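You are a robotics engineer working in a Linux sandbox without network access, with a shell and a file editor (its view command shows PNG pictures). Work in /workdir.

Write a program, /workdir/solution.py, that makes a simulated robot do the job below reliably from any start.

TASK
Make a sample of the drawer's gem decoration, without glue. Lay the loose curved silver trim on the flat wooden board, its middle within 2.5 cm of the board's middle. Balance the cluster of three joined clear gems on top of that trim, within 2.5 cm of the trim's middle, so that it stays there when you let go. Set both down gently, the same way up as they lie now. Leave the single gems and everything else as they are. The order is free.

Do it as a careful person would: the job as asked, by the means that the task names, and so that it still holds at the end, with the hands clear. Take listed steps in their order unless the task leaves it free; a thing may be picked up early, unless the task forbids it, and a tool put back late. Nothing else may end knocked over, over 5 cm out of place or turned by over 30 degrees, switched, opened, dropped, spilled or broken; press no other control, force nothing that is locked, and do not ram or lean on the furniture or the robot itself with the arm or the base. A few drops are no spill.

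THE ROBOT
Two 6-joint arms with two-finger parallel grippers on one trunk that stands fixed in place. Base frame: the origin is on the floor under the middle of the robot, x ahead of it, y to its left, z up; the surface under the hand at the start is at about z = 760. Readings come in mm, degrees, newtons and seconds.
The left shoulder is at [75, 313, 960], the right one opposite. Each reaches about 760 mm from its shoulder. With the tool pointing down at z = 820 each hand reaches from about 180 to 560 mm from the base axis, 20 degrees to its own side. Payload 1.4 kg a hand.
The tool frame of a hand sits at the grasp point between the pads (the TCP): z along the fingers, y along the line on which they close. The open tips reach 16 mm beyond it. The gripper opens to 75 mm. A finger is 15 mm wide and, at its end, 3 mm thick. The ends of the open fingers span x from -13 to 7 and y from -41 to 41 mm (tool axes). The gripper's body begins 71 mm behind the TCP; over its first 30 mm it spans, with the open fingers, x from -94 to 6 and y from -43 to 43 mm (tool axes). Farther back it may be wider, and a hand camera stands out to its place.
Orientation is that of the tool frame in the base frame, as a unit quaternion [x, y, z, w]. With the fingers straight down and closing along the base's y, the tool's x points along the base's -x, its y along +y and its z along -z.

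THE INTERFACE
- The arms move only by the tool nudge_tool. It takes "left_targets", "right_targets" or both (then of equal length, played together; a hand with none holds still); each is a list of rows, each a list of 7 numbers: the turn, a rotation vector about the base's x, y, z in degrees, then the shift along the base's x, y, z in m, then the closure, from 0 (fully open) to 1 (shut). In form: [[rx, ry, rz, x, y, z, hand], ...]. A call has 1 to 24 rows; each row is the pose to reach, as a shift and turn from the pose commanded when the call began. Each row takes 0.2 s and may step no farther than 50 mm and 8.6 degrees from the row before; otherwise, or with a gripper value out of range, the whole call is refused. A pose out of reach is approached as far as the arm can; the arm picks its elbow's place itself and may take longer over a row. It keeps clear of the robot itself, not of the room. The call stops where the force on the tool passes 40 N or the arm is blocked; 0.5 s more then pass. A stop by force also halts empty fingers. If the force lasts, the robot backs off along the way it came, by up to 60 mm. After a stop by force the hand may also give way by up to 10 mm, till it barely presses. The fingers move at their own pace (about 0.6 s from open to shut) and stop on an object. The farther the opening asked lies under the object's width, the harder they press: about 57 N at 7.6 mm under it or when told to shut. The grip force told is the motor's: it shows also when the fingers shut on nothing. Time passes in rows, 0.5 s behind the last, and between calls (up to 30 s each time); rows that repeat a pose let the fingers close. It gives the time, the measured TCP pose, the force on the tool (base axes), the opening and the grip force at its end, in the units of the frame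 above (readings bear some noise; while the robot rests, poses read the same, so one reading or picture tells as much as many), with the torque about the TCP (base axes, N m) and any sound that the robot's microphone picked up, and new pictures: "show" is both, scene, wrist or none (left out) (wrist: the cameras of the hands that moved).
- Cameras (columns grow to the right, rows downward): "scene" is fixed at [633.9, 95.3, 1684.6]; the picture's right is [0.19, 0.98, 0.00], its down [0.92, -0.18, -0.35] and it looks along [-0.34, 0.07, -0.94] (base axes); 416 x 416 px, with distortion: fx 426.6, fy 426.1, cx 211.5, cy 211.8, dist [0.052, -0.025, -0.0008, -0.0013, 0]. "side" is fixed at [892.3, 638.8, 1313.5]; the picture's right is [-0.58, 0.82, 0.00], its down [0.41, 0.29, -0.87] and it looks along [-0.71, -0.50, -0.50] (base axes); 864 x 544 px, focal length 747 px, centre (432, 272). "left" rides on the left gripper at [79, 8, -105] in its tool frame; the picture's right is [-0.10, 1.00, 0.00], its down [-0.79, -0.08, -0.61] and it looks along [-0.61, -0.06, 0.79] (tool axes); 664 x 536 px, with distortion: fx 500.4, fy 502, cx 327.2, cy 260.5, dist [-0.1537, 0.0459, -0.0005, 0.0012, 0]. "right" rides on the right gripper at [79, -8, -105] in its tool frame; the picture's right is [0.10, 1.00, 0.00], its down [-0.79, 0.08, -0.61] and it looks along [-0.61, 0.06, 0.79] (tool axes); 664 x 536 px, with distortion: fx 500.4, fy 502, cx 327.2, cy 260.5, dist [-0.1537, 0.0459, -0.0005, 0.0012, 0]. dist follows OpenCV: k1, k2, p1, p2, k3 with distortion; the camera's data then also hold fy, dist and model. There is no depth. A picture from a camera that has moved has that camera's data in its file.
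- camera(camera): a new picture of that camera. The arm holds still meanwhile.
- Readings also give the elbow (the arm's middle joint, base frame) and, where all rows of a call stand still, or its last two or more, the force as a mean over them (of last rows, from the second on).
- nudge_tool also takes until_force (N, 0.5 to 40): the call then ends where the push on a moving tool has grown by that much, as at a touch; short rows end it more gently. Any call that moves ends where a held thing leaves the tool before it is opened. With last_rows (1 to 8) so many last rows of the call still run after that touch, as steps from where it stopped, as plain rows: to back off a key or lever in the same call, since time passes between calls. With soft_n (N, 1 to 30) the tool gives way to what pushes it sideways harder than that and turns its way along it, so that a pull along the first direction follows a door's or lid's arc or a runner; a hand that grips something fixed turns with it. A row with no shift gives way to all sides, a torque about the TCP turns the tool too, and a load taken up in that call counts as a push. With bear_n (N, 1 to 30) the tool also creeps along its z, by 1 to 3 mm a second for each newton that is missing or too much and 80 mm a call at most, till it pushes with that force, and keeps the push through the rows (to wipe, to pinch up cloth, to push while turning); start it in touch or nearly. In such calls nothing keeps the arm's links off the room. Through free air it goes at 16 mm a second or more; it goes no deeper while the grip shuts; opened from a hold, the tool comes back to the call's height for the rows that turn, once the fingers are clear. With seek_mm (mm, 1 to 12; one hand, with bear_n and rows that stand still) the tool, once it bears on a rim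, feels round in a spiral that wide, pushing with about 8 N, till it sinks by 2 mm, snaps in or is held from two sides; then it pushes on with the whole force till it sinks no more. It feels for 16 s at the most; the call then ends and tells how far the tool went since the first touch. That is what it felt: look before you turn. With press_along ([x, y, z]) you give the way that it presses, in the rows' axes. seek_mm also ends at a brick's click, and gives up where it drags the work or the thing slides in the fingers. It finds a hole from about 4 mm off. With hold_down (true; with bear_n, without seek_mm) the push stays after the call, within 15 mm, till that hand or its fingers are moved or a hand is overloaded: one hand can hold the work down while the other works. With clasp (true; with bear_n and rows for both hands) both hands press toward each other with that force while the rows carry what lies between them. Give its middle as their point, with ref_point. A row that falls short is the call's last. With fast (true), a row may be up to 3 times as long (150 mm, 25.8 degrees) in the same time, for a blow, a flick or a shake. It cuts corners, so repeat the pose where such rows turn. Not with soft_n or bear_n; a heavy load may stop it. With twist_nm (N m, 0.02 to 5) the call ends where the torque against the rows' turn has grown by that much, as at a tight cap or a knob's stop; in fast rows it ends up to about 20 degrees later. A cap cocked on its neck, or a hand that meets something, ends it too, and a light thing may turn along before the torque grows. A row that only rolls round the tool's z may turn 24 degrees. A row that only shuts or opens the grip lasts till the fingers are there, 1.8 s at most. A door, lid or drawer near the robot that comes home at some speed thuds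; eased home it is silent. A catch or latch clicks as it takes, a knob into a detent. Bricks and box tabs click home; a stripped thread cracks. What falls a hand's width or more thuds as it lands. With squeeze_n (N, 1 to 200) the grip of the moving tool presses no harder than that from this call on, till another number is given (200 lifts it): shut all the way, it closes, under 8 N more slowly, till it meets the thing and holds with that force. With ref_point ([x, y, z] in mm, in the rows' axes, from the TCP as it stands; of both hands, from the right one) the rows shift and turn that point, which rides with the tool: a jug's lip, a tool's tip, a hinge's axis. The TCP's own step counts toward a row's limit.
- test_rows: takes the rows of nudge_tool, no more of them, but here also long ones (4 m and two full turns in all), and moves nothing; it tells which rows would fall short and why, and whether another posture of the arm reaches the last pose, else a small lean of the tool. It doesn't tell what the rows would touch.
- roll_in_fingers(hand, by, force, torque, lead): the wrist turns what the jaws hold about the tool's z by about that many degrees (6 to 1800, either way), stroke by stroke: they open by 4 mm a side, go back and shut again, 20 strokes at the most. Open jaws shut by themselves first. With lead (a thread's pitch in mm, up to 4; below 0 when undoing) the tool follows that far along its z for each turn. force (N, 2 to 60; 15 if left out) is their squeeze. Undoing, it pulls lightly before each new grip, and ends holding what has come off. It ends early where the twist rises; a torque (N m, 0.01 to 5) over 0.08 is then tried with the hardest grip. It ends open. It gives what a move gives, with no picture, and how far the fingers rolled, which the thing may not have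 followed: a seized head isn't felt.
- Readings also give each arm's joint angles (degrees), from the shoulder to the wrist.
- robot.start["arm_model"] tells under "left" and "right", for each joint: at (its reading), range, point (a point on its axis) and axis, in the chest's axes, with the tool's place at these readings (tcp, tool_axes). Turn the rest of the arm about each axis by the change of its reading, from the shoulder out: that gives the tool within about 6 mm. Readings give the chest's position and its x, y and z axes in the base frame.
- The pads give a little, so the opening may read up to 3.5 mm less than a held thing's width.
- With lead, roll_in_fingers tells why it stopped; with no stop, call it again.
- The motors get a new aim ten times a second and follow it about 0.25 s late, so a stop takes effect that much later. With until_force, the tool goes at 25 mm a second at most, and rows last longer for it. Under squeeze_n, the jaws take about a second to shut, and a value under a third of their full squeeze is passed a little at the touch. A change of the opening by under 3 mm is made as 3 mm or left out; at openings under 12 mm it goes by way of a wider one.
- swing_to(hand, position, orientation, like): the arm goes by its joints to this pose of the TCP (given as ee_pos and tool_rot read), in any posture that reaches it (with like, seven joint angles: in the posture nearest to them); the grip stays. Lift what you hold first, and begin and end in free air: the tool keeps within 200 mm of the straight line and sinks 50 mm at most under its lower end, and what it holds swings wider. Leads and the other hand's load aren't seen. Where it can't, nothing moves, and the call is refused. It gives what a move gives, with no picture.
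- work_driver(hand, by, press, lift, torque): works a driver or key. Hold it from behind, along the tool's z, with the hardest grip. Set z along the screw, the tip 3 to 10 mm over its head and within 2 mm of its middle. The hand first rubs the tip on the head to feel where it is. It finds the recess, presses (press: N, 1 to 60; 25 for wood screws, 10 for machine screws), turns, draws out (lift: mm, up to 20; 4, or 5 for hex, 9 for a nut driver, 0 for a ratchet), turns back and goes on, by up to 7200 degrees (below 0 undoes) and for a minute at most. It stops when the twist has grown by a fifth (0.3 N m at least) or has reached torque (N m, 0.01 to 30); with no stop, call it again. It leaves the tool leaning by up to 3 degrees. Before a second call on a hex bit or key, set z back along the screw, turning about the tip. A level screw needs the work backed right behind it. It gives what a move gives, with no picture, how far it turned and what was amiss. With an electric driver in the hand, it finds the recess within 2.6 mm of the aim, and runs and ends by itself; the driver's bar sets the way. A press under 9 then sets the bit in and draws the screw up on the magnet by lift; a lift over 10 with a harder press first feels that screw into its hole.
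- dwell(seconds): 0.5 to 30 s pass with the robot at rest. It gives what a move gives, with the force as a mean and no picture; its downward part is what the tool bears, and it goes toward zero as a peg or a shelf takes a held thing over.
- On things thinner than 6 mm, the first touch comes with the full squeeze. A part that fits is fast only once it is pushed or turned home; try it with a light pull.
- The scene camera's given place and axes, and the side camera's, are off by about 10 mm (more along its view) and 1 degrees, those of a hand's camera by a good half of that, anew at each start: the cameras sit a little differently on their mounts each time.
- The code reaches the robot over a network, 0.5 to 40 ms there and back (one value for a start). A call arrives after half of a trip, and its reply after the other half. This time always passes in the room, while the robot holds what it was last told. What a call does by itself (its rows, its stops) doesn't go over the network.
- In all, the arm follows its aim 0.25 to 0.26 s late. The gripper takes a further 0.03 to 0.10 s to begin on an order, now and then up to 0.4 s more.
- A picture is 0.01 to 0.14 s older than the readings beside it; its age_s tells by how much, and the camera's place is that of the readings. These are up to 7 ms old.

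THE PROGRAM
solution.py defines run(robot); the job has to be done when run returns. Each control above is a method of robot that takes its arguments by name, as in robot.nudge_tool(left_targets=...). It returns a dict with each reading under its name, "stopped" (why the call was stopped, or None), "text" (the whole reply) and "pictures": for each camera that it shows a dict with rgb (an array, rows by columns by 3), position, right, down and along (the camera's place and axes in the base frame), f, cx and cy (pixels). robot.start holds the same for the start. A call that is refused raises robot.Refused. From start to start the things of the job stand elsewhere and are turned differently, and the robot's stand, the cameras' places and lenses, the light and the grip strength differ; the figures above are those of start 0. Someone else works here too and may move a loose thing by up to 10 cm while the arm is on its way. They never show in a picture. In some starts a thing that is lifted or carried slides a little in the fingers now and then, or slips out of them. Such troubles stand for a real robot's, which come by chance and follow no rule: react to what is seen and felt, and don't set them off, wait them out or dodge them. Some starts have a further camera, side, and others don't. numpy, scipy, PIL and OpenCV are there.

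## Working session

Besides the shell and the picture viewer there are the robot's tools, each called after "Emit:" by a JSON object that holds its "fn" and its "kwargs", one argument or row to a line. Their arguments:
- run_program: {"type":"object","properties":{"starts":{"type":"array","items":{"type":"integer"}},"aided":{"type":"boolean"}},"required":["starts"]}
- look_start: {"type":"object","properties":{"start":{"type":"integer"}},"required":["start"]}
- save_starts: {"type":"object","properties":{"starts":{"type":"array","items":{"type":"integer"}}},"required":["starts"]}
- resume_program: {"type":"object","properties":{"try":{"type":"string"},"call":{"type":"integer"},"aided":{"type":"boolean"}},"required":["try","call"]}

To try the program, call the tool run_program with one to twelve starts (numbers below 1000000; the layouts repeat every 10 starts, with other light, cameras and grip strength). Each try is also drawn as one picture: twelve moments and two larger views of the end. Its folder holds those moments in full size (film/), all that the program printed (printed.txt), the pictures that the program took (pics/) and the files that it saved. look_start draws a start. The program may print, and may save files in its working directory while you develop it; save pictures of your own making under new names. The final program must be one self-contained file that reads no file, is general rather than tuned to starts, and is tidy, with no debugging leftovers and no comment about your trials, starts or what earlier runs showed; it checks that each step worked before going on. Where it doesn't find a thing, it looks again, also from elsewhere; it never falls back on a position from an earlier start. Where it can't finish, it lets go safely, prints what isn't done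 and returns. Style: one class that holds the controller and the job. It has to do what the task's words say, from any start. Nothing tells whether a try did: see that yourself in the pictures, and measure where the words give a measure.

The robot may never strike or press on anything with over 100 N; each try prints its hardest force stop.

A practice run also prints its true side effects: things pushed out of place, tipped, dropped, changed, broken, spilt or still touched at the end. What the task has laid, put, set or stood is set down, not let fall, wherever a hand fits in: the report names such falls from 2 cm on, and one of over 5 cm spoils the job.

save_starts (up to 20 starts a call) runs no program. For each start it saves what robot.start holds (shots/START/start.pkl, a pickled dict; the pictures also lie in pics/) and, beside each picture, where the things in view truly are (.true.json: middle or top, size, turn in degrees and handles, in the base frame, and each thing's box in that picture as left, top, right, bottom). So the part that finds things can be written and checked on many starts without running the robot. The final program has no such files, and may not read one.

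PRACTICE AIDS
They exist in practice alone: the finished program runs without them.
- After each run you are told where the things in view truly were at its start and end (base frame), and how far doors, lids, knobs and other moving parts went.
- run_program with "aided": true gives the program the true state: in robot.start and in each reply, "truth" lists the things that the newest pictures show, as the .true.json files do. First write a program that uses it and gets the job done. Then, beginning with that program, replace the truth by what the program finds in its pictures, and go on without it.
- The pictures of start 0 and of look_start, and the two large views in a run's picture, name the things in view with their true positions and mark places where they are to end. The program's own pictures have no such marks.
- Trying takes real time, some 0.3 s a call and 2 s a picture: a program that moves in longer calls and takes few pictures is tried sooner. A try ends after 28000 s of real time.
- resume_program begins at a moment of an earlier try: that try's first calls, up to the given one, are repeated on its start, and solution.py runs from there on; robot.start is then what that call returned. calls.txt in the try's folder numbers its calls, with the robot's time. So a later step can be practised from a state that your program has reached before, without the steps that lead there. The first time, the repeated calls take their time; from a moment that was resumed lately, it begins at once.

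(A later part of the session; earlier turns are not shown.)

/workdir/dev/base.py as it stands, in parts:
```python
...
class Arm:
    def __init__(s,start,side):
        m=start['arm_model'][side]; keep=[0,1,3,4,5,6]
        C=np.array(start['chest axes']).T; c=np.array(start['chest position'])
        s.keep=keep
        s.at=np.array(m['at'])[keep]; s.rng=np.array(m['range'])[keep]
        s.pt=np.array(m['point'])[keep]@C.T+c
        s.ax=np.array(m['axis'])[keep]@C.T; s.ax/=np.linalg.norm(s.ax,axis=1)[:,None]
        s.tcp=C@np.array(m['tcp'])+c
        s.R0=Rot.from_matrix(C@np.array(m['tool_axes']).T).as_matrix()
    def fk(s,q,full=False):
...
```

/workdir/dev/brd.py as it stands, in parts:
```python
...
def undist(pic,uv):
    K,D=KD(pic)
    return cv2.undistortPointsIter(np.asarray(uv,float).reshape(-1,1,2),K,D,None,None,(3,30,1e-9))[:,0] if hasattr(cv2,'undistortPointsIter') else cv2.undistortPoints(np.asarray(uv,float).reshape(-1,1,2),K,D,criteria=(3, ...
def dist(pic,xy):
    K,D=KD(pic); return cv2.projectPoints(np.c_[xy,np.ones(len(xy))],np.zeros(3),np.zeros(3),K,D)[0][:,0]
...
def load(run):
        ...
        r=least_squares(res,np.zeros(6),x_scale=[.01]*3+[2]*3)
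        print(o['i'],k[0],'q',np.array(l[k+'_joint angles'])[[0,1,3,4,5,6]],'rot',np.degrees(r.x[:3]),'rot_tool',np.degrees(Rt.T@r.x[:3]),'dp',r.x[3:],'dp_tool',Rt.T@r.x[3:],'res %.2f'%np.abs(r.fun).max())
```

Emit:
{"fn": "run_program", "kwargs": {
  "starts": [20,21,22,23,24,25,26,27,28,29],
  "aided": true
}}

```text
start 20: the program ran to its end; ended at 96 s after 36 calls; force stops 0; side effects: none; picture: runs/004_start20/film.png
truly, at the start (base frame, mm): silver trim middle [518.0, 146.0, 772.0], turned -90.0 degrees; trial board middle [346.0, 73.0, 764.0], turned -102.0 degrees; gem cluster middle [385.0, -109.0, 763.0], turned 135.0 degrees; clear gem middle [578.0, 413.0, 767.0], turned -137.0 degrees; clear gem middle [586.0, 438.0, 767.0], turned 154.0 degrees; white dish middle [605.0, 425.0, 773.0], turned -90.0 degrees; glue gun switch middle [655.0, -302.0, 887.0], slid to 0.0 (shut 0.0, open 10.0); hot glue gun middle [655.0, -328.0, 832.0], turned 90.0 degrees; silicone mat middle [655.0, -300.0, 761.0], turned -90.0 degrees
truly, at the end (base frame, mm): silver trim middle [518.0, 146.0, 772.0], turned -90.0 degrees; trial board middle [346.0, 73.0, 764.0], turned -102.0 degrees; gem cluster middle [385.0, -109.0, 763.0], turned 135.0 degrees; glue gun switch middle [655.0, -302.0, 887.0], slid to 0.0 (shut 0.0, open 10.0); hot glue gun middle [655.0, -328.0, 832.0], turned 90.0 degrees; silicone mat middle [655.0, -300.0, 761.0], turned -90.0 degrees; glue gun trigger middle [655.0, -330.0, 808.0], slid to -0.0 (shut 0.0, open 14.0); clear gem middle [578.0, 413.0, 767.0], turned -137.0 degrees; white dish middle [605.0, 425.0, 773.0], turned -90.0 degrees
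truly, parts that move: glue gun switch slides from 0 (shut) to 10 (open) mm: 0 at the start, 0 to 0 on the way, 0 at the end; glue gun trigger slides from 0 (shut) to 14 (open) mm: -0 at the start, -0 to -0 on the way, -0 at the end

start 21: the program ran to its end; ended at 86 s after 39 calls; force stops 0; side effects: none; picture: runs/004_start21/film.png
truly, at the start (base frame, mm): silver trim middle [454.0, 16.0, 772.0], turned -90.0 degrees; trial board middle [294.0, 199.0, 764.0], turned 64.0 degrees; gem cluster middle [340.0, -181.0, 763.0], turned -113.0 degrees; hot glue gun middle [605.0, -328.0, 832.0], turned 90.0 degrees; silicone mat middle [605.0, -300.0, 761.0], turned -90.0 degrees; white dish middle [555.0, 425.0, 773.0], turned -90.0 degrees; trimmed drawer middle [807.0, 100.0, 841.0], turned -90.0 degrees; wooden block middle [670.0, 400.0, 772.0], turned -80.0 degrees
truly, at the end (base frame, mm): silver trim middle [454.0, 16.0, 772.0], turned -90.0 degrees; trial board middle [294.0, 199.0, 764.0], turned 64.0 degrees; gem cluster middle [340.0, -181.0, 763.0], turned -113.0 degrees; glue gun switch middle [605.0, -302.0, 887.0], slid to 0.0 (shut 0.0, open 10.0); hot glue gun middle [605.0, -328.0, 832.0], turned 90.0 degrees; glue gun trigger middle [605.0, -330.0, 808.0], slid to -0.0 (shut 0.0, open 14.0); silicone mat middle [605.0, -300.0, 761.0], turned -90.0 degrees
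truly, parts that move: glue gun trigger slides from 0 (shut) to 14 (open) mm: -0 at the start, -0 to -0 on the way, -0 at the end; glue gun switch slides from 0 (shut) to 10 (open) mm: 0 at the start, 0 to 0 on the way, 0 at the end

start 22: the program ran to its end; ended at 78 s after 36 calls; force stops 0; side effects: none; picture: runs/004_start22/film.png
truly, at the start (base frame, mm): silver trim middle [503.0, -60.0, 772.0], turned -90.0 degrees; trial board middle [403.0, 164.0, 764.0], turned -6.0 degrees; gem cluster middle [437.0, 3.0, 763.0], turned -83.0 degrees; hot glue gun middle [655.0, -328.0, 832.0], turned 90.0 degrees; silicone mat middle [655.0, -300.0, 761.0], turned -90.0 degrees
truly, at the end (base frame, mm): silver trim middle [503.0, -60.0, 772.0], turned -90.0 degrees; trial board middle [403.0, 164.0, 764.0], turned -6.0 degrees; gem cluster middle [437.0, 3.0, 763.0], turned -83.0 degrees; silicone mat middle [655.0, -300.0, 761.0], turned -90.0 degrees; hot glue gun middle [655.0, -328.0, 832.0], turned 90.0 degrees; glue gun trigger middle [655.0, -330.0, 808.0], slid to -0.0 (shut 0.0, open 14.0); clear gem middle [578.0, 413.0, 767.0], turned -137.0 degrees; clear gem middle [599.0, 397.0, 767.0], turned -8.0 degrees; white dish middle [605.0, 425.0, 773.0], turned -90.0 degrees
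truly, parts that move: glue gun trigger slides from 0 (shut) to 14 (open) mm: -0 at the start, -0 to -0 on the way, -0 at the end; glue gun switch slides from 0 (shut) to 10 (open) mm: 0 at the start, 0 to 0 on the way, 0 at the end

start 23: the program ran to its end; ended at 97 s after 36 calls; force stops 0; side effects: none; picture: runs/004_start23/film.png
truly, at the start (base frame, mm): silver trim middle [539.0, 98.0, 772.0], turned -90.0 degrees; trial board middle [375.0, 275.0, 764.0], turned 87.0 degrees; gem cluster middle [447.0, -76.0, 763.0], turned -14.0 degrees; clear gem middle [636.0, 488.0, 767.0], turned 155.0 degrees; clear gem middle [657.0, 471.0, 767.0], turned -133.0 degrees; white dish middle [655.0, 475.0, 773.0], turned -90.0 degrees; clear gem middle [664.0, 493.0, 767.0], turned -67.0 degrees; clear gem middle [685.0, 477.0, 767.0], turned -128.0 degrees
truly, at the end (base frame, mm): silver trim middle [539.0, 98.0, 772.0], turned -90.0 degrees; trial board middle [375.0, 275.0, 764.0], turned 87.0 degrees; gem cluster middle [447.0, -76.0, 763.0], turned -14.0 degrees; hot glue gun middle [705.0, -278.0, 832.0], turned 90.0 degrees; silicone mat middle [705.0, -250.0, 761.0], turned -90.0 degrees
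truly, parts that move: glue gun switch slides from 0 (shut) to 10 (open) mm: 0 at the start, 0 to 0 on the way, 0 at the end; glue gun trigger slides from 0 (shut) to 14 (open) mm: -0 at the start, -0 to -0 on the way, -0 at the end

start 24: the program ran to its end; ended at 82 s after 37 calls; force stops 0; side effects: none; picture: runs/004_start24/film.png
truly, at the start (base frame, mm): silver trim middle [564.0, 30.0, 772.0], turned -90.0 degrees; trial board middle [491.0, 230.0, 764.0], turned -172.0 degrees; gem cluster middle [487.0, -112.0, 763.0], turned 91.0 degrees; hot glue gun middle [705.0, -278.0, 832.0], turned 90.0 degrees; silicone mat middle [705.0, -250.0, 761.0], turned -90.0 degrees; clear gem middle [628.0, 463.0, 767.0], turned -137.0 degrees; clear gem middle [649.0, 447.0, 767.0], turned -8.0 degrees
truly, at the end (base frame, mm): silver trim middle [564.0, 30.0, 772.0], turned -90.0 degrees; trial board middle [491.0, 230.0, 764.0], turned -172.0 degrees; gem cluster middle [487.0, -112.0, 763.0], turned 91.0 degrees; hot glue gun middle [705.0, -278.0, 832.0], turned 90.0 degrees; glue gun trigger middle [705.0, -280.0, 808.0], slid to -0.0 (shut 0.0, open 14.0); silicone mat middle [705.0, -250.0, 761.0], turned -90.0 degrees; glue stick middle [866.0, -174.0, 769.0], turned 1.0 degrees; glue stick middle [880.0, -169.0, 769.0], turned 0.0 degrees; glue stick tray middle [880.0, -170.0, 771.0], turned -90.0 degrees; glue stick middle [894.0, -172.0, 769.0], turned -1.0 degrees
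truly, parts that move: glue gun trigger slides from 0 (shut) to 14 (open) mm: -0 at the start, -0 to -0 on the way, -0 at the end; glue gun switch slides from 0 (shut) to 10 (open) mm: 0 at the start, 0 to 0 on the way, 0 at the end

start 25: the program ran to its end; ended at 78 s after 38 calls; force stops 0; side effects: none; picture: runs/004_start25/film.png
truly, at the start (base frame, mm): silver trim middle [451.0, 78.0, 772.0], turned -90.0 degrees; trial board middle [283.0, 131.0, 764.0], turned 78.0 degrees; gem cluster middle [373.0, -145.0, 763.0], turned 18.0 degrees; clear gem middle [528.0, 413.0, 767.0], turned -137.0 degrees; clear gem middle [549.0, 397.0, 767.0], turned -8.0 degrees; clear gem middle [557.0, 421.0, 767.0], turned -133.0 degrees; clear gem middle [536.0, 438.0, 767.0], turned 155.0 degrees; white dish middle [555.0, 425.0, 773.0], turned -90.0 degrees; clear gem middle [564.0, 443.0, 767.0], turned -67.0 degrees; clear gem middle [585.0, 427.0, 767.0], turned -128.0 degrees; hot glue gun middle [605.0, -328.0, 832.0], turned 90.0 degrees; silicone mat middle [605.0, -300.0, 761.0], turned -90.0 degrees; trimmed drawer middle [807.0, 100.0, 841.0], turned -90.0 degrees; mirror tile middle [658.0, 498.0, 761.0], turned -73.0 degrees
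truly, at the end (base frame, mm): silver trim middle [451.0, 78.0, 772.0], turned -90.0 degrees; trial board middle [283.0, 131.0, 764.0], turned 78.0 degrees; gem cluster middle [373.0, -145.0, 763.0], turned 18.0 degrees; glue gun switch middle [605.0, -302.0, 887.0], slid to 0.0 (shut 0.0, open 10.0); hot glue gun middle [605.0, -328.0, 832.0], turned 90.0 degrees; silicone mat middle [605.0, -300.0, 761.0], turned -90.0 degrees; glue gun trigger middle [605.0, -330.0, 808.0], slid to -0.0 (shut 0.0, open 14.0); glue stick middle [605.0, -352.0, 893.0], turned -90.0 degrees; clear gem middle [528.0, 413.0, 767.0], turned -137.0 degrees; clear gem middle [549.0, 397.0, 767.0], turned -8.0 degrees; white dish middle [555.0, 425.0, 773.0], turned -90.0 degrees; glue stick middle [752.0, -219.0, 769.0], turned 1.0 degrees
truly, parts that move: glue gun trigger slides from 0 (shut) to 14 (open) mm: -0 at the start, -0 to -0 on the way, -0 at the end; glue gun switch slides from 0 (shut) to 10 (open) mm: 0 at the start, 0 to 0 on the way, 0 at the end

start 26: the program ran to its end; ended at 84 s after 39 calls; force stops 0; side effects: none; picture: runs/004_start26/film.png
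truly, at the start (base frame, mm): silver trim middle [520.0, -49.0, 772.0], turned -90.0 degrees; trial board middle [382.0, 122.0, 764.0], turned 105.0 degrees; gem cluster middle [421.0, -100.0, 763.0], turned -175.0 degrees
truly, at the end (base frame, mm): silver trim middle [595.0, -108.0, 772.0], turned -87.0 degrees; trial board middle [382.0, 122.0, 764.0], turned 105.0 degrees; gem cluster middle [421.0, -100.0, 763.0], turned -175.0 degrees; glue gun switch middle [705.0, -352.0, 887.0], slid to 0.0 (shut 0.0, open 10.0); silicone mat middle [705.0, -350.0, 761.0], turned -90.0 degrees; hot glue gun middle [705.0, -378.0, 832.0], turned 90.0 degrees; glue gun trigger middle [705.0, -380.0, 808.0], slid to -0.0 (shut 0.0, open 14.0); glue stick middle [705.0, -402.0, 893.0], turned -90.0 degrees
truly, parts that move: glue gun switch slides from 0 (shut) to 10 (open) mm: 0 at the start, 0 to 0 on the way, 0 at the end; glue gun trigger slides from 0 (shut) to 14 (open) mm: -0 at the start, -0 to -0 on the way, -0 at the end

start 27: the program ran to its end; ended at 99 s after 39 calls; force stops 0; side effects: none; picture: runs/004_start27/film.png
truly, at the start (base frame, mm): silver trim middle [436.0, 126.0, 772.0], turned -90.0 degrees; trial board middle [290.0, 100.0, 764.0], turned -90.0 degrees; gem cluster middle [269.0, -46.0, 763.0], turned 2.0 degrees; clear gem middle [528.0, 413.0, 767.0], turned -137.0 degrees; clear gem middle [549.0, 397.0, 767.0], turned -8.0 degrees; clear gem middle [536.0, 438.0, 767.0], turned 154.0 degrees; clear gem middle [557.0, 421.0, 767.0], turned -133.0 degrees; white dish middle [555.0, 425.0, 773.0], turned -90.0 degrees; clear gem middle [564.0, 443.0, 767.0], turned -67.0 degrees; clear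 gem middle [585.0, 427.0, 767.0], turned -128.0 degrees
truly, at the end (base frame, mm): silver trim middle [436.0, 126.0, 772.0], turned -90.0 degrees; trial board middle [290.0, 100.0, 764.0], turned -90.0 degrees; gem cluster middle [269.0, -46.0, 763.0], turned 2.0 degrees; clear gem middle [528.0, 413.0, 767.0], turned -137.0 degrees; clear gem middle [536.0, 438.0, 767.0], turned 154.0 degrees; clear gem middle [549.0, 397.0, 767.0], turned -8.0 degrees; white dish middle [555.0, 425.0, 773.0], turned -90.0 degrees; clear gem middle [557.0, 421.0, 767.0], turned -133.0 degrees; clear gem middle [564.0, 443.0, 767.0], turned -67.0 degrees; black gem middle [532.0, 555.0, 767.0], turned 67.0 degrees; clear gem middle [585.0, 427.0, 767.0], turned -128.0 degrees; orange gem middle [530.0, 592.0, 767.0], turned 91.0 degrees; orange gem middle [559.0, 559.0, 767.0], turned -83.0 degrees; blue dish middle [555.0, 575.0, 773.0], turned -90.0 degrees; black gem middle [552.0, 581.0, 767.0], turned -136.0 degrees; silicone mat middle [605.0, -300.0, 761.0], turned -90.0 degrees
truly, parts that move: glue gun trigger slides from 0 (shut) to 14 (open) mm: -0 at the start, -0 to -0 on the way, -0 at the end

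start 28: the program ran to its end; ended at 91 s after 40 calls; force stops 0; side effects: none; picture: runs/004_start28/film.png
truly, at the start (base frame, mm): silver trim middle [497.0, -34.0, 772.0], turned -90.0 degrees; trial board middle [367.0, 131.0, 764.0], turned -91.0 degrees; gem cluster middle [308.0, -173.0, 763.0], turned -98.0 degrees; glue stick middle [655.0, -352.0, 893.0], turned -90.0 degrees; hot glue gun middle [655.0, -328.0, 832.0], turned 90.0 degrees; silicone mat middle [655.0, -300.0, 761.0], turned -90.0 degrees; clear gem middle [578.0, 413.0, 767.0], turned -137.0 degrees; clear gem middle [599.0, 397.0, 767.0], turned -8.0 degrees; clear gem middle [607.0, 421.0, 767.0], turned -133.0 degrees; white dish middle [605.0, 425.0, 773.0], turned -90.0 degrees; clear gem middle [614.0, 443.0, 767.0], turned -67.0 degrees; clear gem middle [635.0, 427.0, 767.0], turned -128.0 degrees
truly, at the end (base frame, mm): silver trim middle [497.0, -34.0, 772.0], turned -90.0 degrees; trial board middle [367.0, 131.0, 764.0], turned -91.0 degrees; gem cluster middle [308.0, -173.0, 763.0], turned -98.0 degrees; glue gun switch middle [655.0, -302.0, 887.0], slid to 0.0 (shut 0.0, open 10.0); hot glue gun middle [655.0, -328.0, 832.0], turned 90.0 degrees; glue gun trigger middle [655.0, -330.0, 808.0], slid to -0.0 (shut 0.0, open 14.0); silicone mat middle [655.0, -300.0, 761.0], turned -90.0 degrees; glue stick middle [655.0, -352.0, 893.0], turned -90.0 degrees; clear gem middle [599.0, 397.0, 767.0], turned -8.0 degrees; white dish middle [605.0, 425.0, 773.0], turned -90.0 degrees
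truly, parts that move: glue gun trigger slides from 0 (shut) to 14 (open) mm: -0 at the start, -0 to -0 on the way, -0 at the end; glue gun switch slides from 0 (shut) to 10 (open) mm: 0 at the start, 0 to 0 on the way, 0 at the end
["right hand out of reach, approached as far as the arm can: row 8 (row 8: the arm would meet the robot's body; short by 18.0 mm and 1.0 degrees)"]

start 29: the program ran to its end; ended at 86 s after 38 calls; force stops 0; side effects: none; picture: runs/004_start29/film.png
truly, at the start (base frame, mm): silver trim middle [519.0, 124.0, 772.0], turned -90.0 degrees; trial board middle [333.0, 70.0, 764.0], turned 81.0 degrees; gem cluster middle [471.0, -95.0, 763.0], turned 100.0 degrees; hot glue gun middle [655.0, -328.0, 832.0], turned 90.0 degrees; silicone mat middle [655.0, -300.0, 761.0], turned -90.0 degrees; clear gem middle [578.0, 413.0, 767.0], turned -137.0 degrees
truly, at the end (base frame, mm): silver trim middle [491.0, 43.0, 772.0], turned -80.0 degrees; trial board middle [333.0, 70.0, 764.0], turned 81.0 degrees; gem cluster middle [471.0, -95.0, 763.0], turned 100.0 degrees; silicone mat middle [655.0, -300.0, 761.0], turned -90.0 degrees; hot glue gun middle [655.0, -328.0, 832.0], turned 90.0 degrees; glue gun trigger middle [655.0, -330.0, 808.0], slid to -0.0 (shut 0.0, open 14.0); glue stick middle [816.0, -224.0, 769.0], turned 1.0 degrees; clear gem middle [578.0, 413.0, 767.0], turned -137.0 degrees; glue stick middle [830.0, -219.0, 769.0], turned 0.0 degrees; glue stick tray middle [830.0, -220.0, 771.0], turned -90.0 degrees; clear gem middle [586.0, 438.0, 767.0], turned 154.0 degrees; glue stick middle [844.0, -222.0, 769.0], turned -1.0 degrees; clear gem middle [599.0, 397.0, 767.0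], turned -8.0 degrees; white dish middle [605.0, 425.0, 773.0], turned -90.0 degrees; clear gem middle [607.0, 421.0, 767.0], turned -133.0 degrees; glue stick middle [858.0, -221.0, 769.0], turned 0.0 degrees
truly, parts that move: glue gun trigger slides from 0 (shut) to 14 (open) mm: -0 at the start, -0 to -0 on the way, -0 at the end; glue gun switch slides from 0 (shut) to 10 (open) mm: 0 at the start, 0 to 0 on the way, 0 at the end
```

```bash
cd /workdir
python3 - <<'E'
import pickle,numpy as np
for s in (26,29):
    st,log=pickle.load(open(f'runs/004_start{s}/log.pkl','rb')); prev=None
    for i,l in enumerate(log):
        t=[t['centre'] for t in l.get('truth',[]) if t['name']=='silver trim']
        if t and t[0]!=prev: print(s,i,l['clock'],t[0],l['left_ee_pos'],l['right_ee_pos'],'prev',log[i-1]['left_ee_pos'],log[i-1]['right_ee_pos']); prev=t[0]
E
cat > dev/tips.py <<'E'
from brd import *
from PIL import Image
def tipsof(pics):
    g=np.max([cv2.GaussianBlur(p['rgb'].astype(np.float32).mean(2),(0,0),.8) for p in pics],0)
    out=[]
    for u0 in (195,465):
        w=g[140:290,u0-70:u0+70]; lo,hi=np.percentile(w[110:],10),np.percentile(w[:40],50)
        W=cv2.resize(w,None,fx=4,fy=4,interpolation=cv2.INTER_CUBIC)
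        n,lab=cv2.connectedComponents((W<(lo+hi)/2).astype(np.uint8)); k=np.bincount(lab[-1][lab[-1]>0]).argmax()
        v,u=np.nonzero(lab==k); top=v.min(); sel=v<top+10
        out.append(((u[sel].mean()+.5)/4-.5+u0-70,(top)/4-.5+140))
    return np.array(out),g
if __name__=='__main__':
    tiles=[]
    for s in range(20,30):
        st,log=pickle.load(open(f'runs/004_start{s}/log.pkl','rb'))
        for k in('left','right'):
            pics=[l['pictures'][k] for l in log if k in l['pictures'] and l[k+'_width']>74]
            uv,g=tipsof(pics); pic=pics[0]; l=[l for l in log if k in l['pictures']][0]
            Rt=Rot.from_quat(l[k+'_tool_rot']).as_matrix(); cp=Rt.T@(pic['position']-l[k+'_ee_pos']); cM=np.array([Rt.T@pic[x] for x in('right','down','along')])
            d=np.c_[undist(pic,uv),[1,1]]@cM; P=cp+d*((16-cp[2])/d[:,2:])
            print(s,k,round(pic['f']),uv.ravel(),'cp',cp,'tips@z16',P[:,:2].ravel(),'sep %.1f'%(P[1,1]-P[0,1]),l[k+'_width'])
            if s<23:
                for u,v in uv:
                    x,y=int(u),int(v); t=cv2.resize(g[y-10:y+40,x-25:x+25],None,fx=6,fy=6,interpolation=cv2.INTER_CUBIC).clip(0,255).astype('uint8')
                    cv2.circle(t,(int((u-x+25.5)*6),int((v-y+10.5)*6)),2,255,-1); tiles.append(t)
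    Image.fromarray(np.vstack([np.hstack(tiles[:4]),np.hstack(tiles[4:8])])).save('m.png')
E
python3 dev/tips.py
```

```text
26 0 3.0 [520.0, -49.0, 772.0] [303.0, 140.0, 987.9] [233.2, -400.7, 990.6] prev [232.7, 399.2, 988.9] [364.5, -110.0, 863.5]
26 13 35.7 [577.0, -93.0, 772.0] [480.8, -52.0, 839.9] [232.1, -400.3, 990.3] prev [457.2, -44.2, 870.2] [232.2, -400.3, 990.4]
26 14 37.2 [595.0, -108.0, 772.0] [464.2, -37.9, 870.5] [232.1, -400.3, 990.3] prev [480.8, -52.0, 839.9] [232.1, -400.3, 990.3]
29 0 2.9 [519.0, 124.0, 772.0] [291.4, 162.4, 1006.4] [233.9, -402.4, 989.3] prev [231.0, 400.4, 990.3] [445.1, -115.1, 871.8]
29 13 39.2 [491.0, 43.0, 772.0] [489.7, 129.1, 834.4] [232.9, -401.5, 989.4] prev [458.0, 128.7, 866.9] [232.9, -401.5, 989.4]
20 left 500 [205.2 215.  469.8 188.5] cp [  80.1    6.5 -106.9] tips@z16 [  5.8 -36.3   7.2  40.3] sep 76.6 75.0
20 right 500 [175.3 193.  449.3 215.5] cp [  78.6   -7.2 -105.5] tips@z16 [  4.6 -42.6   4.6  36.1] sep 78.7 75.0
21 left 500 [175.3 238.8 462.4 212.8] cp [  80.     8.9 -106.6] tips@z16 [ -1.9 -45.5  -1.1  40.7] sep 86.2 75.1
21 right 500 [178.4 178.8 467.1 202.8] cp [  78.8   -8.2 -105.5] tips@z16 [  9.3 -42.9   9.6  38.7] sep 81.6 75.1
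22 left 500 [196.1 219.5 494.3 193. ] cp [  80.     6.3 -106.4] tips@z16 [  4.7 -39.9   5.4  46.8] sep 86.6 75.1
22 right 500 [180.4 195.5 461.4 218.2] cp [  79.2   -7.  -105.4] tips@z16 [  4.6 -41.5   4.9  39.5] sep 81.0 75.1
23 left 500 [172.7 215.5 466.8 191. ] cp [  78.2    8.4 -106.6] tips@z16 [  5.2 -44.2   4.8  41.1] sep 85.3 74.9
23 right 500 [189.6 192.  487.4 218. ] cp [  79.5   -8.4 -105.3] tips@z16 [  6.7 -40.2   6.   45.7] sep 85.9 74.9
24 left 500 [180.6 211.8 458.9 187.2] cp [  77.9    7.  -106.4] tips@z16 [  5.7 -43.3   6.   36.9] sep 80.2 75.0
24 right 500 [185.6 200.2 470.4 225. ] cp [  79.7   -7.  -105.3] tips@z16 [  3.8 -40.3   3.5  42.5] sep 82.8 75.0
25 left 500 [205.8 233.2 479.2 210.5] cp [  78.8    6.3 -106.2] tips@z16 [ -1.4 -37.8  -1.2  43.1] sep 80.9 74.9
25 right 500 [172.8 192.5 475.7 218. ] cp [  79.4   -7.  -105.4] tips@z16 [  5.9 -43.4   6.   43.9] sep 87.3 74.9
26 left 500 [192.9 218.  479.6 192.5] cp [  79.5    6.9 -105.9] tips@z16 [  5.4 -39.6   5.8  43.2] sep 82.8 74.9
26 right 500 [191.2 189.8 483.6 216.8] cp [  79.    -7.1 -105.1] tips@z16 [  6.7 -38.2   5.9  45.9] sep 84.1 74.9
27 left 500 [177.4 198.2 461.5 171.2] cp [  78.3    8.1 -106.2] tips@z16 [ 10.7 -41.5  11.2  38.8] sep 80.3 75.0
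27 right 500 [209.1 198.2 489.6 222.8] cp [  79.7   -8.2 -105.4] tips@z16 [  5.3 -34.4   4.8  47.2] sep 81.6 75.0
28 left 500 [194.4 233.5 480.1 209.8] cp [  80.2    8.6 -105.8] tips@z16 [  0.2 -39.7   0.5  44.7] sep 84.4 74.9
28 right 500 [205.7 179.5 500.2 204.5] cp [  79.    -8.  -105.3] tips@z16 [ 10.2 -35.5  10.4  48.1] sep 83.5 74.9
29 left 500 [193.2 229.5 465.7 209.5] cp [  78.5    8.3 -106.2] tips@z16 [ -0.3 -39.7  -1.   40.7] sep 80.4 75.0
29 right 500 [142.3 219.8 422.9 241.8] cp [  79.9   -8.1 -105.2] tips@z16 [ -3.9 -54.7  -3.6  28.8] sep 83.5 75.0
```

View /workdir/m.png

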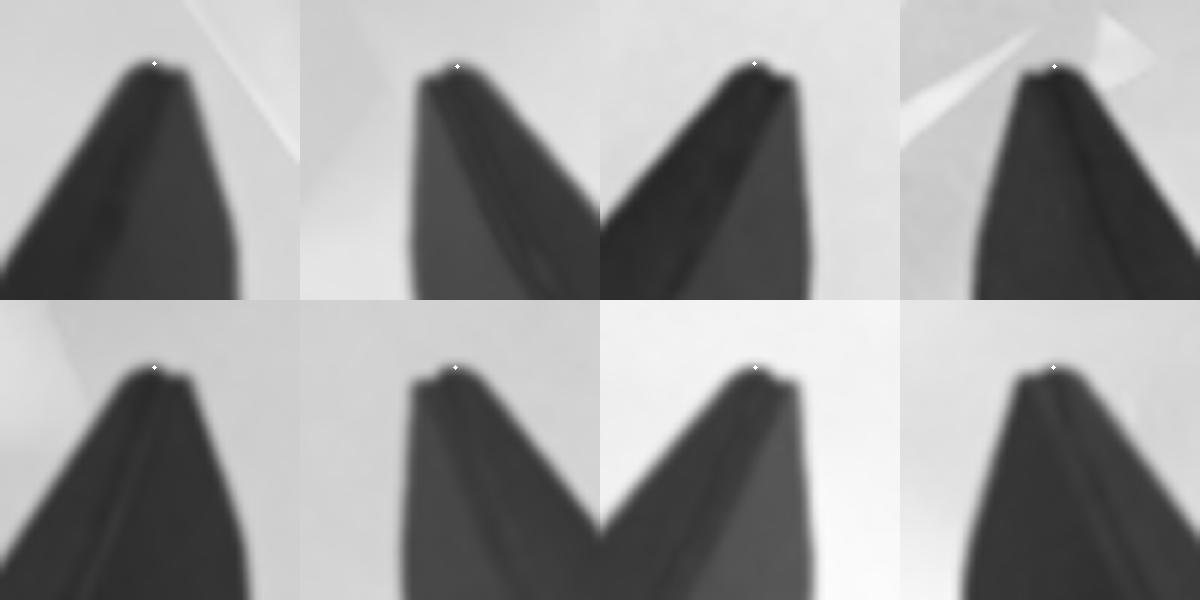

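```bash
cd /workdir
cat > dev/core.py <<'E'
from types import SimpleNamespace
import cv2
import numpy as np
from scipy.ndimage import map_coordinates
from scipy.spatial.transform import Rotation

SIDES = ("left", "right")
THINGS = ("board", "trim", "cluster")
JOINTS = [0, 1, 3, 4, 5, 6]
TABLE = 760.0
BOARD_HALF = np.array([100.0, 55.0]); BOARD_THICK = 9.0
TIP_MARK = np.array([5.0, 3.0, 16.0])

def turn(vec):
    vec = np.asarray(vec, float)
    return Rotation.from_rotvec(vec.reshape(-1, 3), degrees=True).as_matrix().reshape(vec.shape + (3,))
def turn_of(mat):
    return Rotation.from_matrix(mat.reshape(-1, 3, 3)).as_rotvec(degrees=True).reshape(mat.shape[:-1])
def apply(mat, vec):
    return np.einsum("...ij,...j->...i", mat, vec)
def back(mat):
    return np.swapaxes(mat, -1, -2)
def place(pose, points):
    pose = np.asarray(pose, float)[..., None, :]
    c, s = np.cos(np.radians(pose[..., 2])), np.sin(np.radians(pose[..., 2]))
    x, y = np.asarray(points, float).reshape(-1, 2).T
    return np.stack([pose[..., 0] + c * x - s * y, pose[..., 1] + s * x + c * y], -1)
def lifted(xy, z):
    return np.concatenate([xy, np.broadcast_to(np.asarray(z, float)[..., None], xy.shape[:-1] + (1,))], -1)
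def forward(arm, q):
    steps = turn((np.asarray(q) - arm.at)[..., None] * arm.axes)
    rot, shift = np.broadcast_to(np.eye(3), steps.shape[:-3] + (3, 3)), 0.0
    points, axes = [], []
    for i in range(6):
        points.append(rot @ arm.points[i] + shift)
        axes.append(rot @ arm.axes[i])
        rot = rot @ steps[..., i, :, :]
        shift = points[-1] - rot @ arm.points[i]
    return rot @ arm.tcp + shift, rot @ arm.tool, np.stack(points, -2), np.stack(axes, -2)
def true_tool(arm, errors, q, pos, rot):
    offset, sag, tilt, shift, play = errors[..., 0:6], errors[..., 6:12], errors[..., 12:15], errors[..., 15:18], errors[..., 24:30]
    p0, r0, points, axes = forward(arm, q)
    ends = np.concatenate([points[..., 1:, :], p0[..., None, :]], -2)
    levers = ((points + ends) / 2)[..., None, :, :] - points[..., :, None, :]
    moments = np.einsum("...jmk,jm,...jk->...j", np.cross(levers, [0, 0, -1e-3]), np.triu(np.tile([0,14,10,4,4,10.], (6, 1))), axes)
    p1, r1, _, _ = forward(arm, q + offset + play + sag * moments)
    base = turn(tilt)
    return apply(base, pos + p1 - p0 - arm.points[0]) + arm.points[0] + shift, base @ r1 @ back(r0) @ rot
def mount(arm, errors):
    return arm.cam_pos + errors[..., 21:24], turn(errors[..., 18:21]) @ arm.cam_rot
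def to_pixels(view, local):
    z = np.maximum(local[..., 2], 1.0)
    x, y = local[..., 0] / z, local[..., 1] / z
    k1, k2, p1, p2, k3 = view.dist
    rr = x * x + y * y
    gain = 1 + rr * (k1 + rr * (k2 + rr * k3))
    bent = np.stack([x * gain + 2 * p1 * x * y + p2 * (rr + 2 * x * x), y * gain + p1 * (rr + 2 * y * y) + 2 * p2 * x * y], -1)
    return bent * view.focal + view.centre
def project(view, points):
    return to_pixels(view, (points - view.pos) @ view.rot)
def sample(image, pixels):
    grid = np.clip(pixels, -9, 9999).astype(np.float32)
    return cv2.remap(image, grid[..., 0], grid[..., 1], cv2.INTER_LINEAR, borderMode=cv2.BORDER_CONSTANT)
def make_arm(start, side):
    model, pic = start["arm_model"][side], start["pictures"][side]
    chest, origin = np.array(start["chest axes"]).T, np.array(start["chest position"])
    axes = np.array(model["axis"])[JOINTS] @ chest.T
    pos, rot = np.array(start[side + "_ee_pos"]), Rotation.from_quat(start[side + "_tool_rot"]).as_matrix()
    return SimpleNamespace(side=side, at=np.array(model["at"])[JOINTS], limits=np.array(model["range"])[JOINTS].T,
        points=np.array(model["point"])[JOINTS] @ chest.T + origin, axes=axes / np.linalg.norm(axes, axis=1, keepdims=True),
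        tcp=chest @ model["tcp"] + origin, tool=Rotation.from_matrix(chest @ np.array(model["tool_axes"]).T).as_matrix(),
        cam_pos=rot.T @ (pic["position"] - pos), cam_rot=rot.T @ cam_axes(pic))
def cam_axes(pic):
    return Rotation.from_matrix(np.array([pic["right"], pic["down"], pic["along"]]).T).as_matrix()
def make_view(arm, reply):
    pic = reply["pictures"][arm.side]
    rot = cam_axes(pic) @ arm.cam_rot.T
    return SimpleNamespace(arm=arm, rgb=pic["rgb"].astype(np.float32), focal=np.array([pic["f"], pic.get("fy", pic["f"])]),
        centre=np.array([pic["cx"], pic["cy"]]), dist=pic.get("dist", np.zeros(5)), width=reply[arm.side + "_width"],
        read=(np.array(reply[arm.side + "_joint angles"])[JOINTS], pic["position"] - rot @ arm.cam_pos, rot))
def camera(view, errors):
    pos, rot = true_tool(view.arm, errors, *view.read)
    cam_pos, cam_rot = mount(view.arm, errors)
    return pos + apply(rot, cam_pos), rot @ cam_rot
E
cat > dev/em.py <<'E'
from core import *
import brd,tips,pickle,os,sys
np.set_printoptions(precision=2,suppress=True,linewidth=170)
if not os.path.exists('dev/emdata.pkl'):
    D=[]
    for s in range(20,30):
        st,C,obs=brd.load(f'runs/004_start{s}'); _,log=pickle.load(open(f'runs/004_start{s}/log.pkl','rb'))
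        b=[t for t in st['truth'] if t['name']=='trial board'][0]
        for k in SIDES:
            arm=make_arm(st,k); V=[]
            for o in obs:
                if o['k']!=k: continue
                ok,rv_,tv=cv2.solvePnP(C,o['xy'].reshape(-1,1,2),np.eye(3),None,flags=cv2.SOLVEPNP_SQPNP)
                rv_,tv=cv2.solvePnPRefineLM(C,o['xy'].reshape(-1,1,2),np.eye(3),None,rv_,tv)
                e=np.abs(cv2.projectPoints(C,rv_,tv,np.eye(3),None)[0][:,0]-o['xy']).max()*500
                if e<0.6:
                    v=make_view(arm,o['l']); v.rgb=None; v.uv=brd.dist(o['pic'],o['xy']); V.append(v)
            uv,_=tips.tipsof([l['pictures'][k] for l in log if k in l['pictures'] and l[k+'_width']>74])
            D.append((s,k,arm,V,uv,np.array([*b['centre'][:2],b['yaw']])))
    pickle.dump(D,open('dev/emdata.pkl','wb'))
D=pickle.load(open('dev/emdata.pkl','rb'))
print([len(d[3]) for d in D])
CORN=np.array([(-1,-1),(1,-1),(1,1),(-1,1)])*BOARD_HALF
def update(x,P,h,z,sig):
    x0=x.copy(); n=len(x); sig=np.broadcast_to(sig,z.shape).ravel(); z=z.ravel()
    for it in range(4):
        Y=h(np.vstack([x,x+1e-3*np.eye(n)])).reshape(n+1,-1); H=(Y[1:]-Y[0]).T/1e-3
        S=H@P@H.T+np.diag(sig**2); r=z-Y[0]+H@(x-x0); K=np.linalg.solve(S,H@P).T; x=x0+K@r
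    m=r@np.linalg.solve(S,r)
    return x,P-K@S@K.T,m,m+np.linalg.slogdet(S)[1]
def runall(mu,sd,play,tip,pix=.25,L=25,show=False):
    X=[];Pv=[];ll=0;ms=[]
    for s,k,arm,V,uv,b in D:
        if len(V)<3: continue
        x=np.r_[mu,np.zeros(6),b]; P=np.diag(np.r_[sd,play,.3,.3,.3]**2)
        def ht(X):
            cp,cr=mount(arm,X); pts=np.array([[tip[0],-37.5-tip[1],16],[tip[0],37.5+tip[1],16]])
            return to_pixels(V[0],(pts-cp[:,None])@cr)
        x,P,m,l=update(x,P,ht,uv,.5); ll+=l; q=None
        for v in V:
            if q is not None:
                rho=np.ones(len(x)); rho[24:30]=np.exp(-np.linalg.norm(v.read[0]-q)/L); x=x*rho; P=P*np.outer(rho,rho); P[24:30,24:30]+=np.diag((1-rho[24:30]**2)*play**2)
            q=v.read[0]
            def h(X):
                p,r=camera(v,X); return to_pixels(v,(lifted(place(X[:,30:33],CORN),769)-p[:,None])@r)
            x2,P2,m,l=update(x,P,h,v.uv,pix); ms.append(m)
            if m<60: x,P=x2,P2
            ll+=l-m+min(m,40)
        X.append(x[:24]);Pv.append(np.diag(P)[:24])
    return np.array(X),np.array(Pv),ll,np.array(ms)
if __name__=='__main__':
    mu=np.zeros(24); sd=np.r_[[1,1,1,2,2,2.5],[1e-3,.06,.15,.6,.6,.3],[1]*3,[5]*3,[.6]*3,[5]*3]; play=np.array([.08,.08,.08,.15,.15,.2]); tip=[4.5,3.5]
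    for it in range(14):
        X,Pv,ll,ms=runall(mu,sd,play,tip); mu=X.mean(0); mu[18:]=0; sd=np.sqrt(((X-mu)**2).mean(0)+Pv.mean(0))
        print(it,round(ll),np.median(ms),(ms>30).sum(),len(ms))
        if it%3==2:
            for j in range(6):
                c=[play*np.where(np.arange(6)==j,f,1) for f in(.6,1,1.6)]; play=min(c,key=lambda p:runall(mu,sd,p,tip)[2])
    for n,sl in dict(off=slice(0,6),sag=slice(6,12),tilt=slice(12,15),shift=slice(15,18),mr=slice(18,21),mt=slice(21,24)).items():
        print(n,'mean',X.mean(0)[sl],'L',X[0::2].mean(0)[sl],'R',X[1::2].mean(0)[sl],'sd',sd[sl],'post',np.sqrt(Pv.mean(0))[sl])
    print('play',play)
    for pix in(.15,.25,.4): print('pix',pix,runall(mu,sd,play,tip,pix)[2])
    for L in(5,25,60,150): print('L',L,runall(mu,sd,play,tip,L=L)[2])
    for t in([3,3.5],[4.5,3.5],[6,3.5],[4.5,2.5],[4.5,3],[4.5,4]): print(t,runall(mu,sd,play,t)[2])
    pickle.dump((mu,sd,play),open('dev/prior.pkl','wb'))
E
time python3 dev/em.py
python3 - <<'E'
import sys; sys.path.insert(0,'dev')
import pickle,numpy as np,cv2,brd
st,log=pickle.load(open('runs/003_start0/log.pkl','rb'))
for i in(8,10,12,14):
    l=log[i];pic=l['pictures']['left'];g=cv2.GaussianBlur(pic['rgb'].astype(np.float32).mean(2),(0,0),.8)[180:260]
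    W=cv2.resize(g,None,fx=4,fy=4,interpolation=cv2.INTER_CUBIC); m=W<120; m[:,:400]=0; m[:,2100:]=0; uv=[]
    for half in(np.arange(W.shape[1])<4*325,np.arange(W.shape[1])>=4*325):
        v,u=np.nonzero(m&half); top=v.min(); sel=v<top+10; uv.append(((u[sel].mean()+.5)/4-.5,top/4-.5+180))
    xy=brd.undist(pic,uv); print(l['left_width'],np.round(uv,1).ravel(),np.linalg.norm(xy[0]-xy[1])*500)
E
```

```text
[8, 7, 8, 1, 8, 6, 8, 5, 8, 6, 9, 1, 6, 6, 6, 6, 9, 6, 8, 6]
0 1488 5.090238256480498 0 126
1 1297 5.110693707757831 0 126
2 1255 5.247131478173163 0 126
3 1077 5.461510364634758 0 126
4 1059 5.522571182728315 0 126
5 1048 5.54513828543039 0 126
6 1009 6.427345475905904 0 126
7 1003 6.597494666309229 0 126
8 999 6.642733528502507 0 126
9 995 6.646453473512327 0 126
10 992 6.63871606379791 0 126
11 990 6.659389825926706 0 126
12 988 6.698031355541146 0 126
13 986 6.731663282160794 0 126
off mean [ 0.05 -0.15  0.95  0.78 -0.28 -0.52] L [ 0.06 -0.18  0.95  0.73 -0.65 -0.47] R [ 0.04 -0.12  0.96  0.82  0.08 -0.58] sd [0.31 0.17 0.38 1.65 1.29 2.28] post [0.25 0.15 0.28 0.24 0.12 0.26]
sag mean [ 0.    0.06 -0.07  0.52  0.98 -0.01] L [ 0.    0.06 -0.08  0.52  1.03 -0.01] R [ 0.    0.06 -0.07  0.52  0.92 -0.01] sd [0.   0.01 0.04 0.14 0.33 0.3 ] post [0.   0.01 0.04 0.13 0.25 0.3 ]
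tilt mean [-0.02 -1.25  0.08] L [ 0.01 -1.23  0.08] R [-0.06 -1.27  0.08] sd [0.16 0.21 0.31] post [0.12 0.15 0.26]
shift mean [ 6.85 -0.09 -5.83] L [ 7.06 -0.   -5.94] R [ 6.64 -0.18 -5.73] sd [7.28 2.85 1.49] post [1.52 1.36 1.07]
mr mean [-0.04  0.12  0.06] L [-0.14 -0.05  0.06] R [0.07 0.29 0.05] sd [0.28 0.32 0.41] post [0.1  0.09 0.15]
mt mean [-0.57 -0.45  1.03] L [ 0.1  -0.78  0.95] R [-1.25 -0.11  1.11] sd [4.05 4.42 3.82] post [0.26 0.37 0.29]
play [0.13 0.03 0.05 0.09 0.05 0.07]
pix 0.15 1035.3465613940693
pix 0.25 985.1274378783475
pix 0.4 1195.4607141768995
L 5 988.458546475442
L 25 985.1274378783475
L 60 1013.3934740650534
L 150 1140.0058899566075
[3, 3.5] 798.6919134118104
[4.5, 3.5] 985.1274378783475
[6, 3.5] 1534.1759973017852
[4.5, 2.5] 789.9880214905156
[4.5, 3] 777.982275539478
[4.5, 4] 1400.6732725309569
75.0 [196.1 233.5 457.7 210. ] 265.52913095458194
55.9 [226.6 230.2 425.6 212.8] 200.9513400331434
38.0 [256.  227.8 394.9 215.2] 139.94157292711327
26.0 [275.9 226.  374.6 217. ] 99.30022989151664
real	1m17.527s
user	1m13.650s
sys	0m4.207s
```

```bash
cd /workdir; sed -i 's/-37.5-tip\[1\],16\],\[tip\[0\],37.5+tip\[1\],16\]/-37.5-tip[1],tip[2]],[tip[0],37.5+tip[1],tip[2]]/; s/tip=\[4.5,3.5\]/tip=eval(sys.argv[1])/; s/^    for t in(\[3,3.5\].*$//' dev/em.py; cat > dev/em2.py <<'E'
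from em import *
mu,sd,play=pickle.load(open('dev/prior.pkl','rb'))
sd2=sd.copy(); sd2[:18]=np.maximum(sd[:18]*2,0.01); sd2[15:18]=8; sd2[21:24]=6
from scipy.optimize import minimize
r=minimize(lambda t:runall(mu,sd2,play,[t[0],1.65,t[1]])[2],[6,13],method='Nelder-Mead',options=dict(xatol=.1,fatol=.3,initial_simplex=[[6,13],[7.5,13],[6,11]]))
print(r.x,r.fun); X=runall(mu,sd2,play,[r.x[0],1.65,r.x[1]])[0]; print(X.mean(0))
tip=[r.x[0],1.65,r.x[1]]
st,C,obs=brd.load('runs/002_start0'); _,log=pickle.load(open('runs/002_start0/log.pkl','rb')); arm=make_arm(st,'left'); V=[]
for o in obs:
    if o['k']=='left': v=make_view(arm,o['l']); v.uv=brd.dist(o['pic'],o['xy']); V.append(v)
uv,_=tips.tipsof([l['pictures']['left'] for l in log if 'left' in l['pictures']])
D[:]=[(0,'left',arm,V,uv,np.array([346,73,-102.]))]
X=runall(mu,sd2,play,tip)[0][0]; print(X)
_,log=pickle.load(open('runs/003_start0/log.pkl','rb'))
for i in(60,63,69):
    l=log[i]; p,R=true_tool(arm,np.r_[X,np.zeros(6)],np.array(l['left_joint angles'])[JOINTS],np.array(l['left_ee_pos']),Rotation.from_quat(l['left_tool_rot']).as_matrix())
    print(p,[(p+R@[x,y,16])[2] for x in(-4,6) for y in(-28,28)])
E
python3 dev/em2.py
```

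```text
[8, 7, 8, 1, 8, 6, 8, 5, 8, 6, 9, 1, 6, 6, 6, 6, 9, 6, 8, 6]
[ 6.67 13.55] 895.3901307646111
[ 0.03 -0.13  0.87  0.76 -0.27 -0.56  0.    0.06 -0.08  0.58  0.89 -0.01 -0.02 -1.17  0.08  5.82 -0.14 -3.68 -0.04  0.14  0.04 -1.39 -0.48  3.47]
[ 0.57  0.3   0.46  0.67  2.22  1.38  0.    0.05 -0.07  0.79  0.91 -0.04 -0.08 -1.43 -0.46  4.05  0.58 -2.99 -0.69  0.35 -0.09  7.71 -1.39 -3.47]
[421.08   1.38 777.15] [np.float64(759.8393003479152), np.float64(762.822298624062), np.float64(759.4639895361017), np.float64(762.4469878122485)]
[421.17   1.19 776.74] [np.float64(759.4268664415569), np.float64(762.416068527474), np.float64(759.0527977808979), np.float64(762.041999866815)]
[420.64   0.23 776.18] [np.float64(759.109519019384), np.float64(761.5550683910363), np.float64(758.7782119501736), np.float64(761.2237613218259)]
```

```bash
cd /workdir; sed -i 's/mu\[18:\]=0; /mu[18:21]=0; /' dev/em.py; python3 dev/em.py "[6.7,1.65,13.5]" | tail -16; cat > dev/mkviews.py <<'E'
from em import *
mu,sd,play=pickle.load(open('dev/prior.pkl','rb'))
sd=np.maximum(sd*1.3,0.005)
D0=list(D); out=[]
for d in D0:
    if len(d[3])<3: continue
    D[:]=[d]; X=np.r_[runall(mu,sd,play,[6.7,1.65,13.5])[0][0],np.zeros(6)]
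    s,k,arm=d[:3]; st,log=pickle.load(open(f'runs/004_start{s}/log.pkl','rb')); T={t['name']:t for t in st['truth']}
    for i,l in enumerate(log):
        for t in l.get('truth',[]): T[t['name']]=t
        if k in l['pictures']:
            v=make_view(arm,l); v.pos,v.rot=camera(v,X); v.rgb=l['pictures'][k]['rgb']; v.X=X; v.tag=f'{s}{k[0]}{i}'
            v.truth={a:np.array([*T[b]['centre'][:2],T[b]['yaw']]) for a,b in zip(THINGS,('trial board','silver trim','gem cluster'))}
            out.append(v)
pickle.dump(out,open('dev/views.pkl','wb')); print(len(out))
E
python3 dev/mkviews.py
cat > dev/v2.py <<'E'
from core import *
import pickle,sys
from PIL import Image
V=pickle.load(open('dev/views.pkl','rb'))
def patch(v,pose,z,hx,hy,res):
    X,Y=np.meshgrid(np.arange(-hx,hx+1e-6,res),np.arange(-hy,hy+1e-6,res))
    P=lifted(place(pose,np.c_[X.ravel(),Y.ravel()]),z).reshape(*X.shape,3)
    return sample(v.rgb,project(v,P))
def near(name,z,dmax):
    L=[]
    for v in V:
        P=np.r_[v.truth[name][:2],z]; uv=project(v,P)
        if np.linalg.norm(P-v.pos)<dmax and 230<uv[0]<430 and 50<uv[1]<330: L.append(v)
    return L
if __name__=='__main__':
    L=near('trim',783,310); print(len(L))
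    T=[patch(v,v.truth['trim'],783,40,80,.4) for v in L]
    for t,v in zip(T,L): cv2.putText(t,v.tag,(2,12),0,.4,(255,0,0))
    sel=T[::max(1,len(T)//17)][:17]+[np.mean(T,0).astype('uint8')]
    A=np.vstack([np.hstack(sel[:9]),np.hstack(sel[9:18])])
    L=near('cluster',762,310); print(len(L))
    T=[patch(v,v.truth['cluster'],762,30,30,.3) for v in L]
    for t,v in zip(T,L): cv2.putText(t,v.tag,(2,12),0,.4,(255,0,0))
    sel=T[::max(1,len(T)//17)][:17]+[np.mean(T,0).astype('uint8')]
    Image.fromarray(np.vstack([A,np.hstack(sel[:9]),np.hstack(sel[9:18])])).save('m.png')
E
python3 dev/v2.py
```

```text
12 688 5.858891946326455 0 126
13 687 5.8577759556259785 0 126
off mean [-0.02  0.13  0.44  0.64 -0.25 -0.58] L [-0.01  0.12  0.43  0.6  -0.61 -0.55] R [-0.03  0.13  0.45  0.68  0.11 -0.61] sd [0.26 0.11 0.24 1.64 1.28 2.27] post [0.22 0.1  0.2  0.17 0.11 0.24]
sag mean [ 0.    0.04 -0.02  0.56  0.87 -0.01] L [ 0.    0.04 -0.02  0.56  0.91 -0.01] R [ 0.    0.05 -0.01  0.56  0.83 -0.01] sd [0.   0.01 0.04 0.11 0.18 0.3 ] post [0.   0.01 0.03 0.09 0.15 0.3 ]
tilt mean [-0.05 -1.11  0.06] L [ 0.03 -1.08  0.07] R [-0.12 -1.14  0.05] sd [0.19 0.14 0.27] post [0.12 0.11 0.23]
shift mean [ 4.99 -0.29 -2.72] L [ 5.08  0.02 -2.81] R [ 4.91 -0.61 -2.62] sd [7.56 3.01 0.96] post [1.4  1.29 0.77]
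mr mean [-0.04  0.12  0.04] L [-0.15 -0.05  0.01] R [0.06 0.29 0.08] sd [0.28 0.33 0.45] post [0.08 0.07 0.15]
mt mean [-1.35 -0.49  3.51] L [-0.67 -0.91  3.41] R [-2.03 -0.07  3.61] sd [4.03 4.21 3.65] post [0.24 0.31 0.26]
play [0.13 0.05 0.03 0.05 0.03 0.04]
pix 0.15 692.7941381021941
pix 0.25 685.7609265729931
pix 0.4 953.6228171889584
L 5 681.4576055809324
L 25 685.7609265729931
L 60 721.4355393330493
L 150 850.9059320344807
[8, 7, 8, 1, 8, 6, 8, 5, 8, 6, 9, 1, 6, 6, 6, 6, 9, 6, 8, 6]
269
51
54
```

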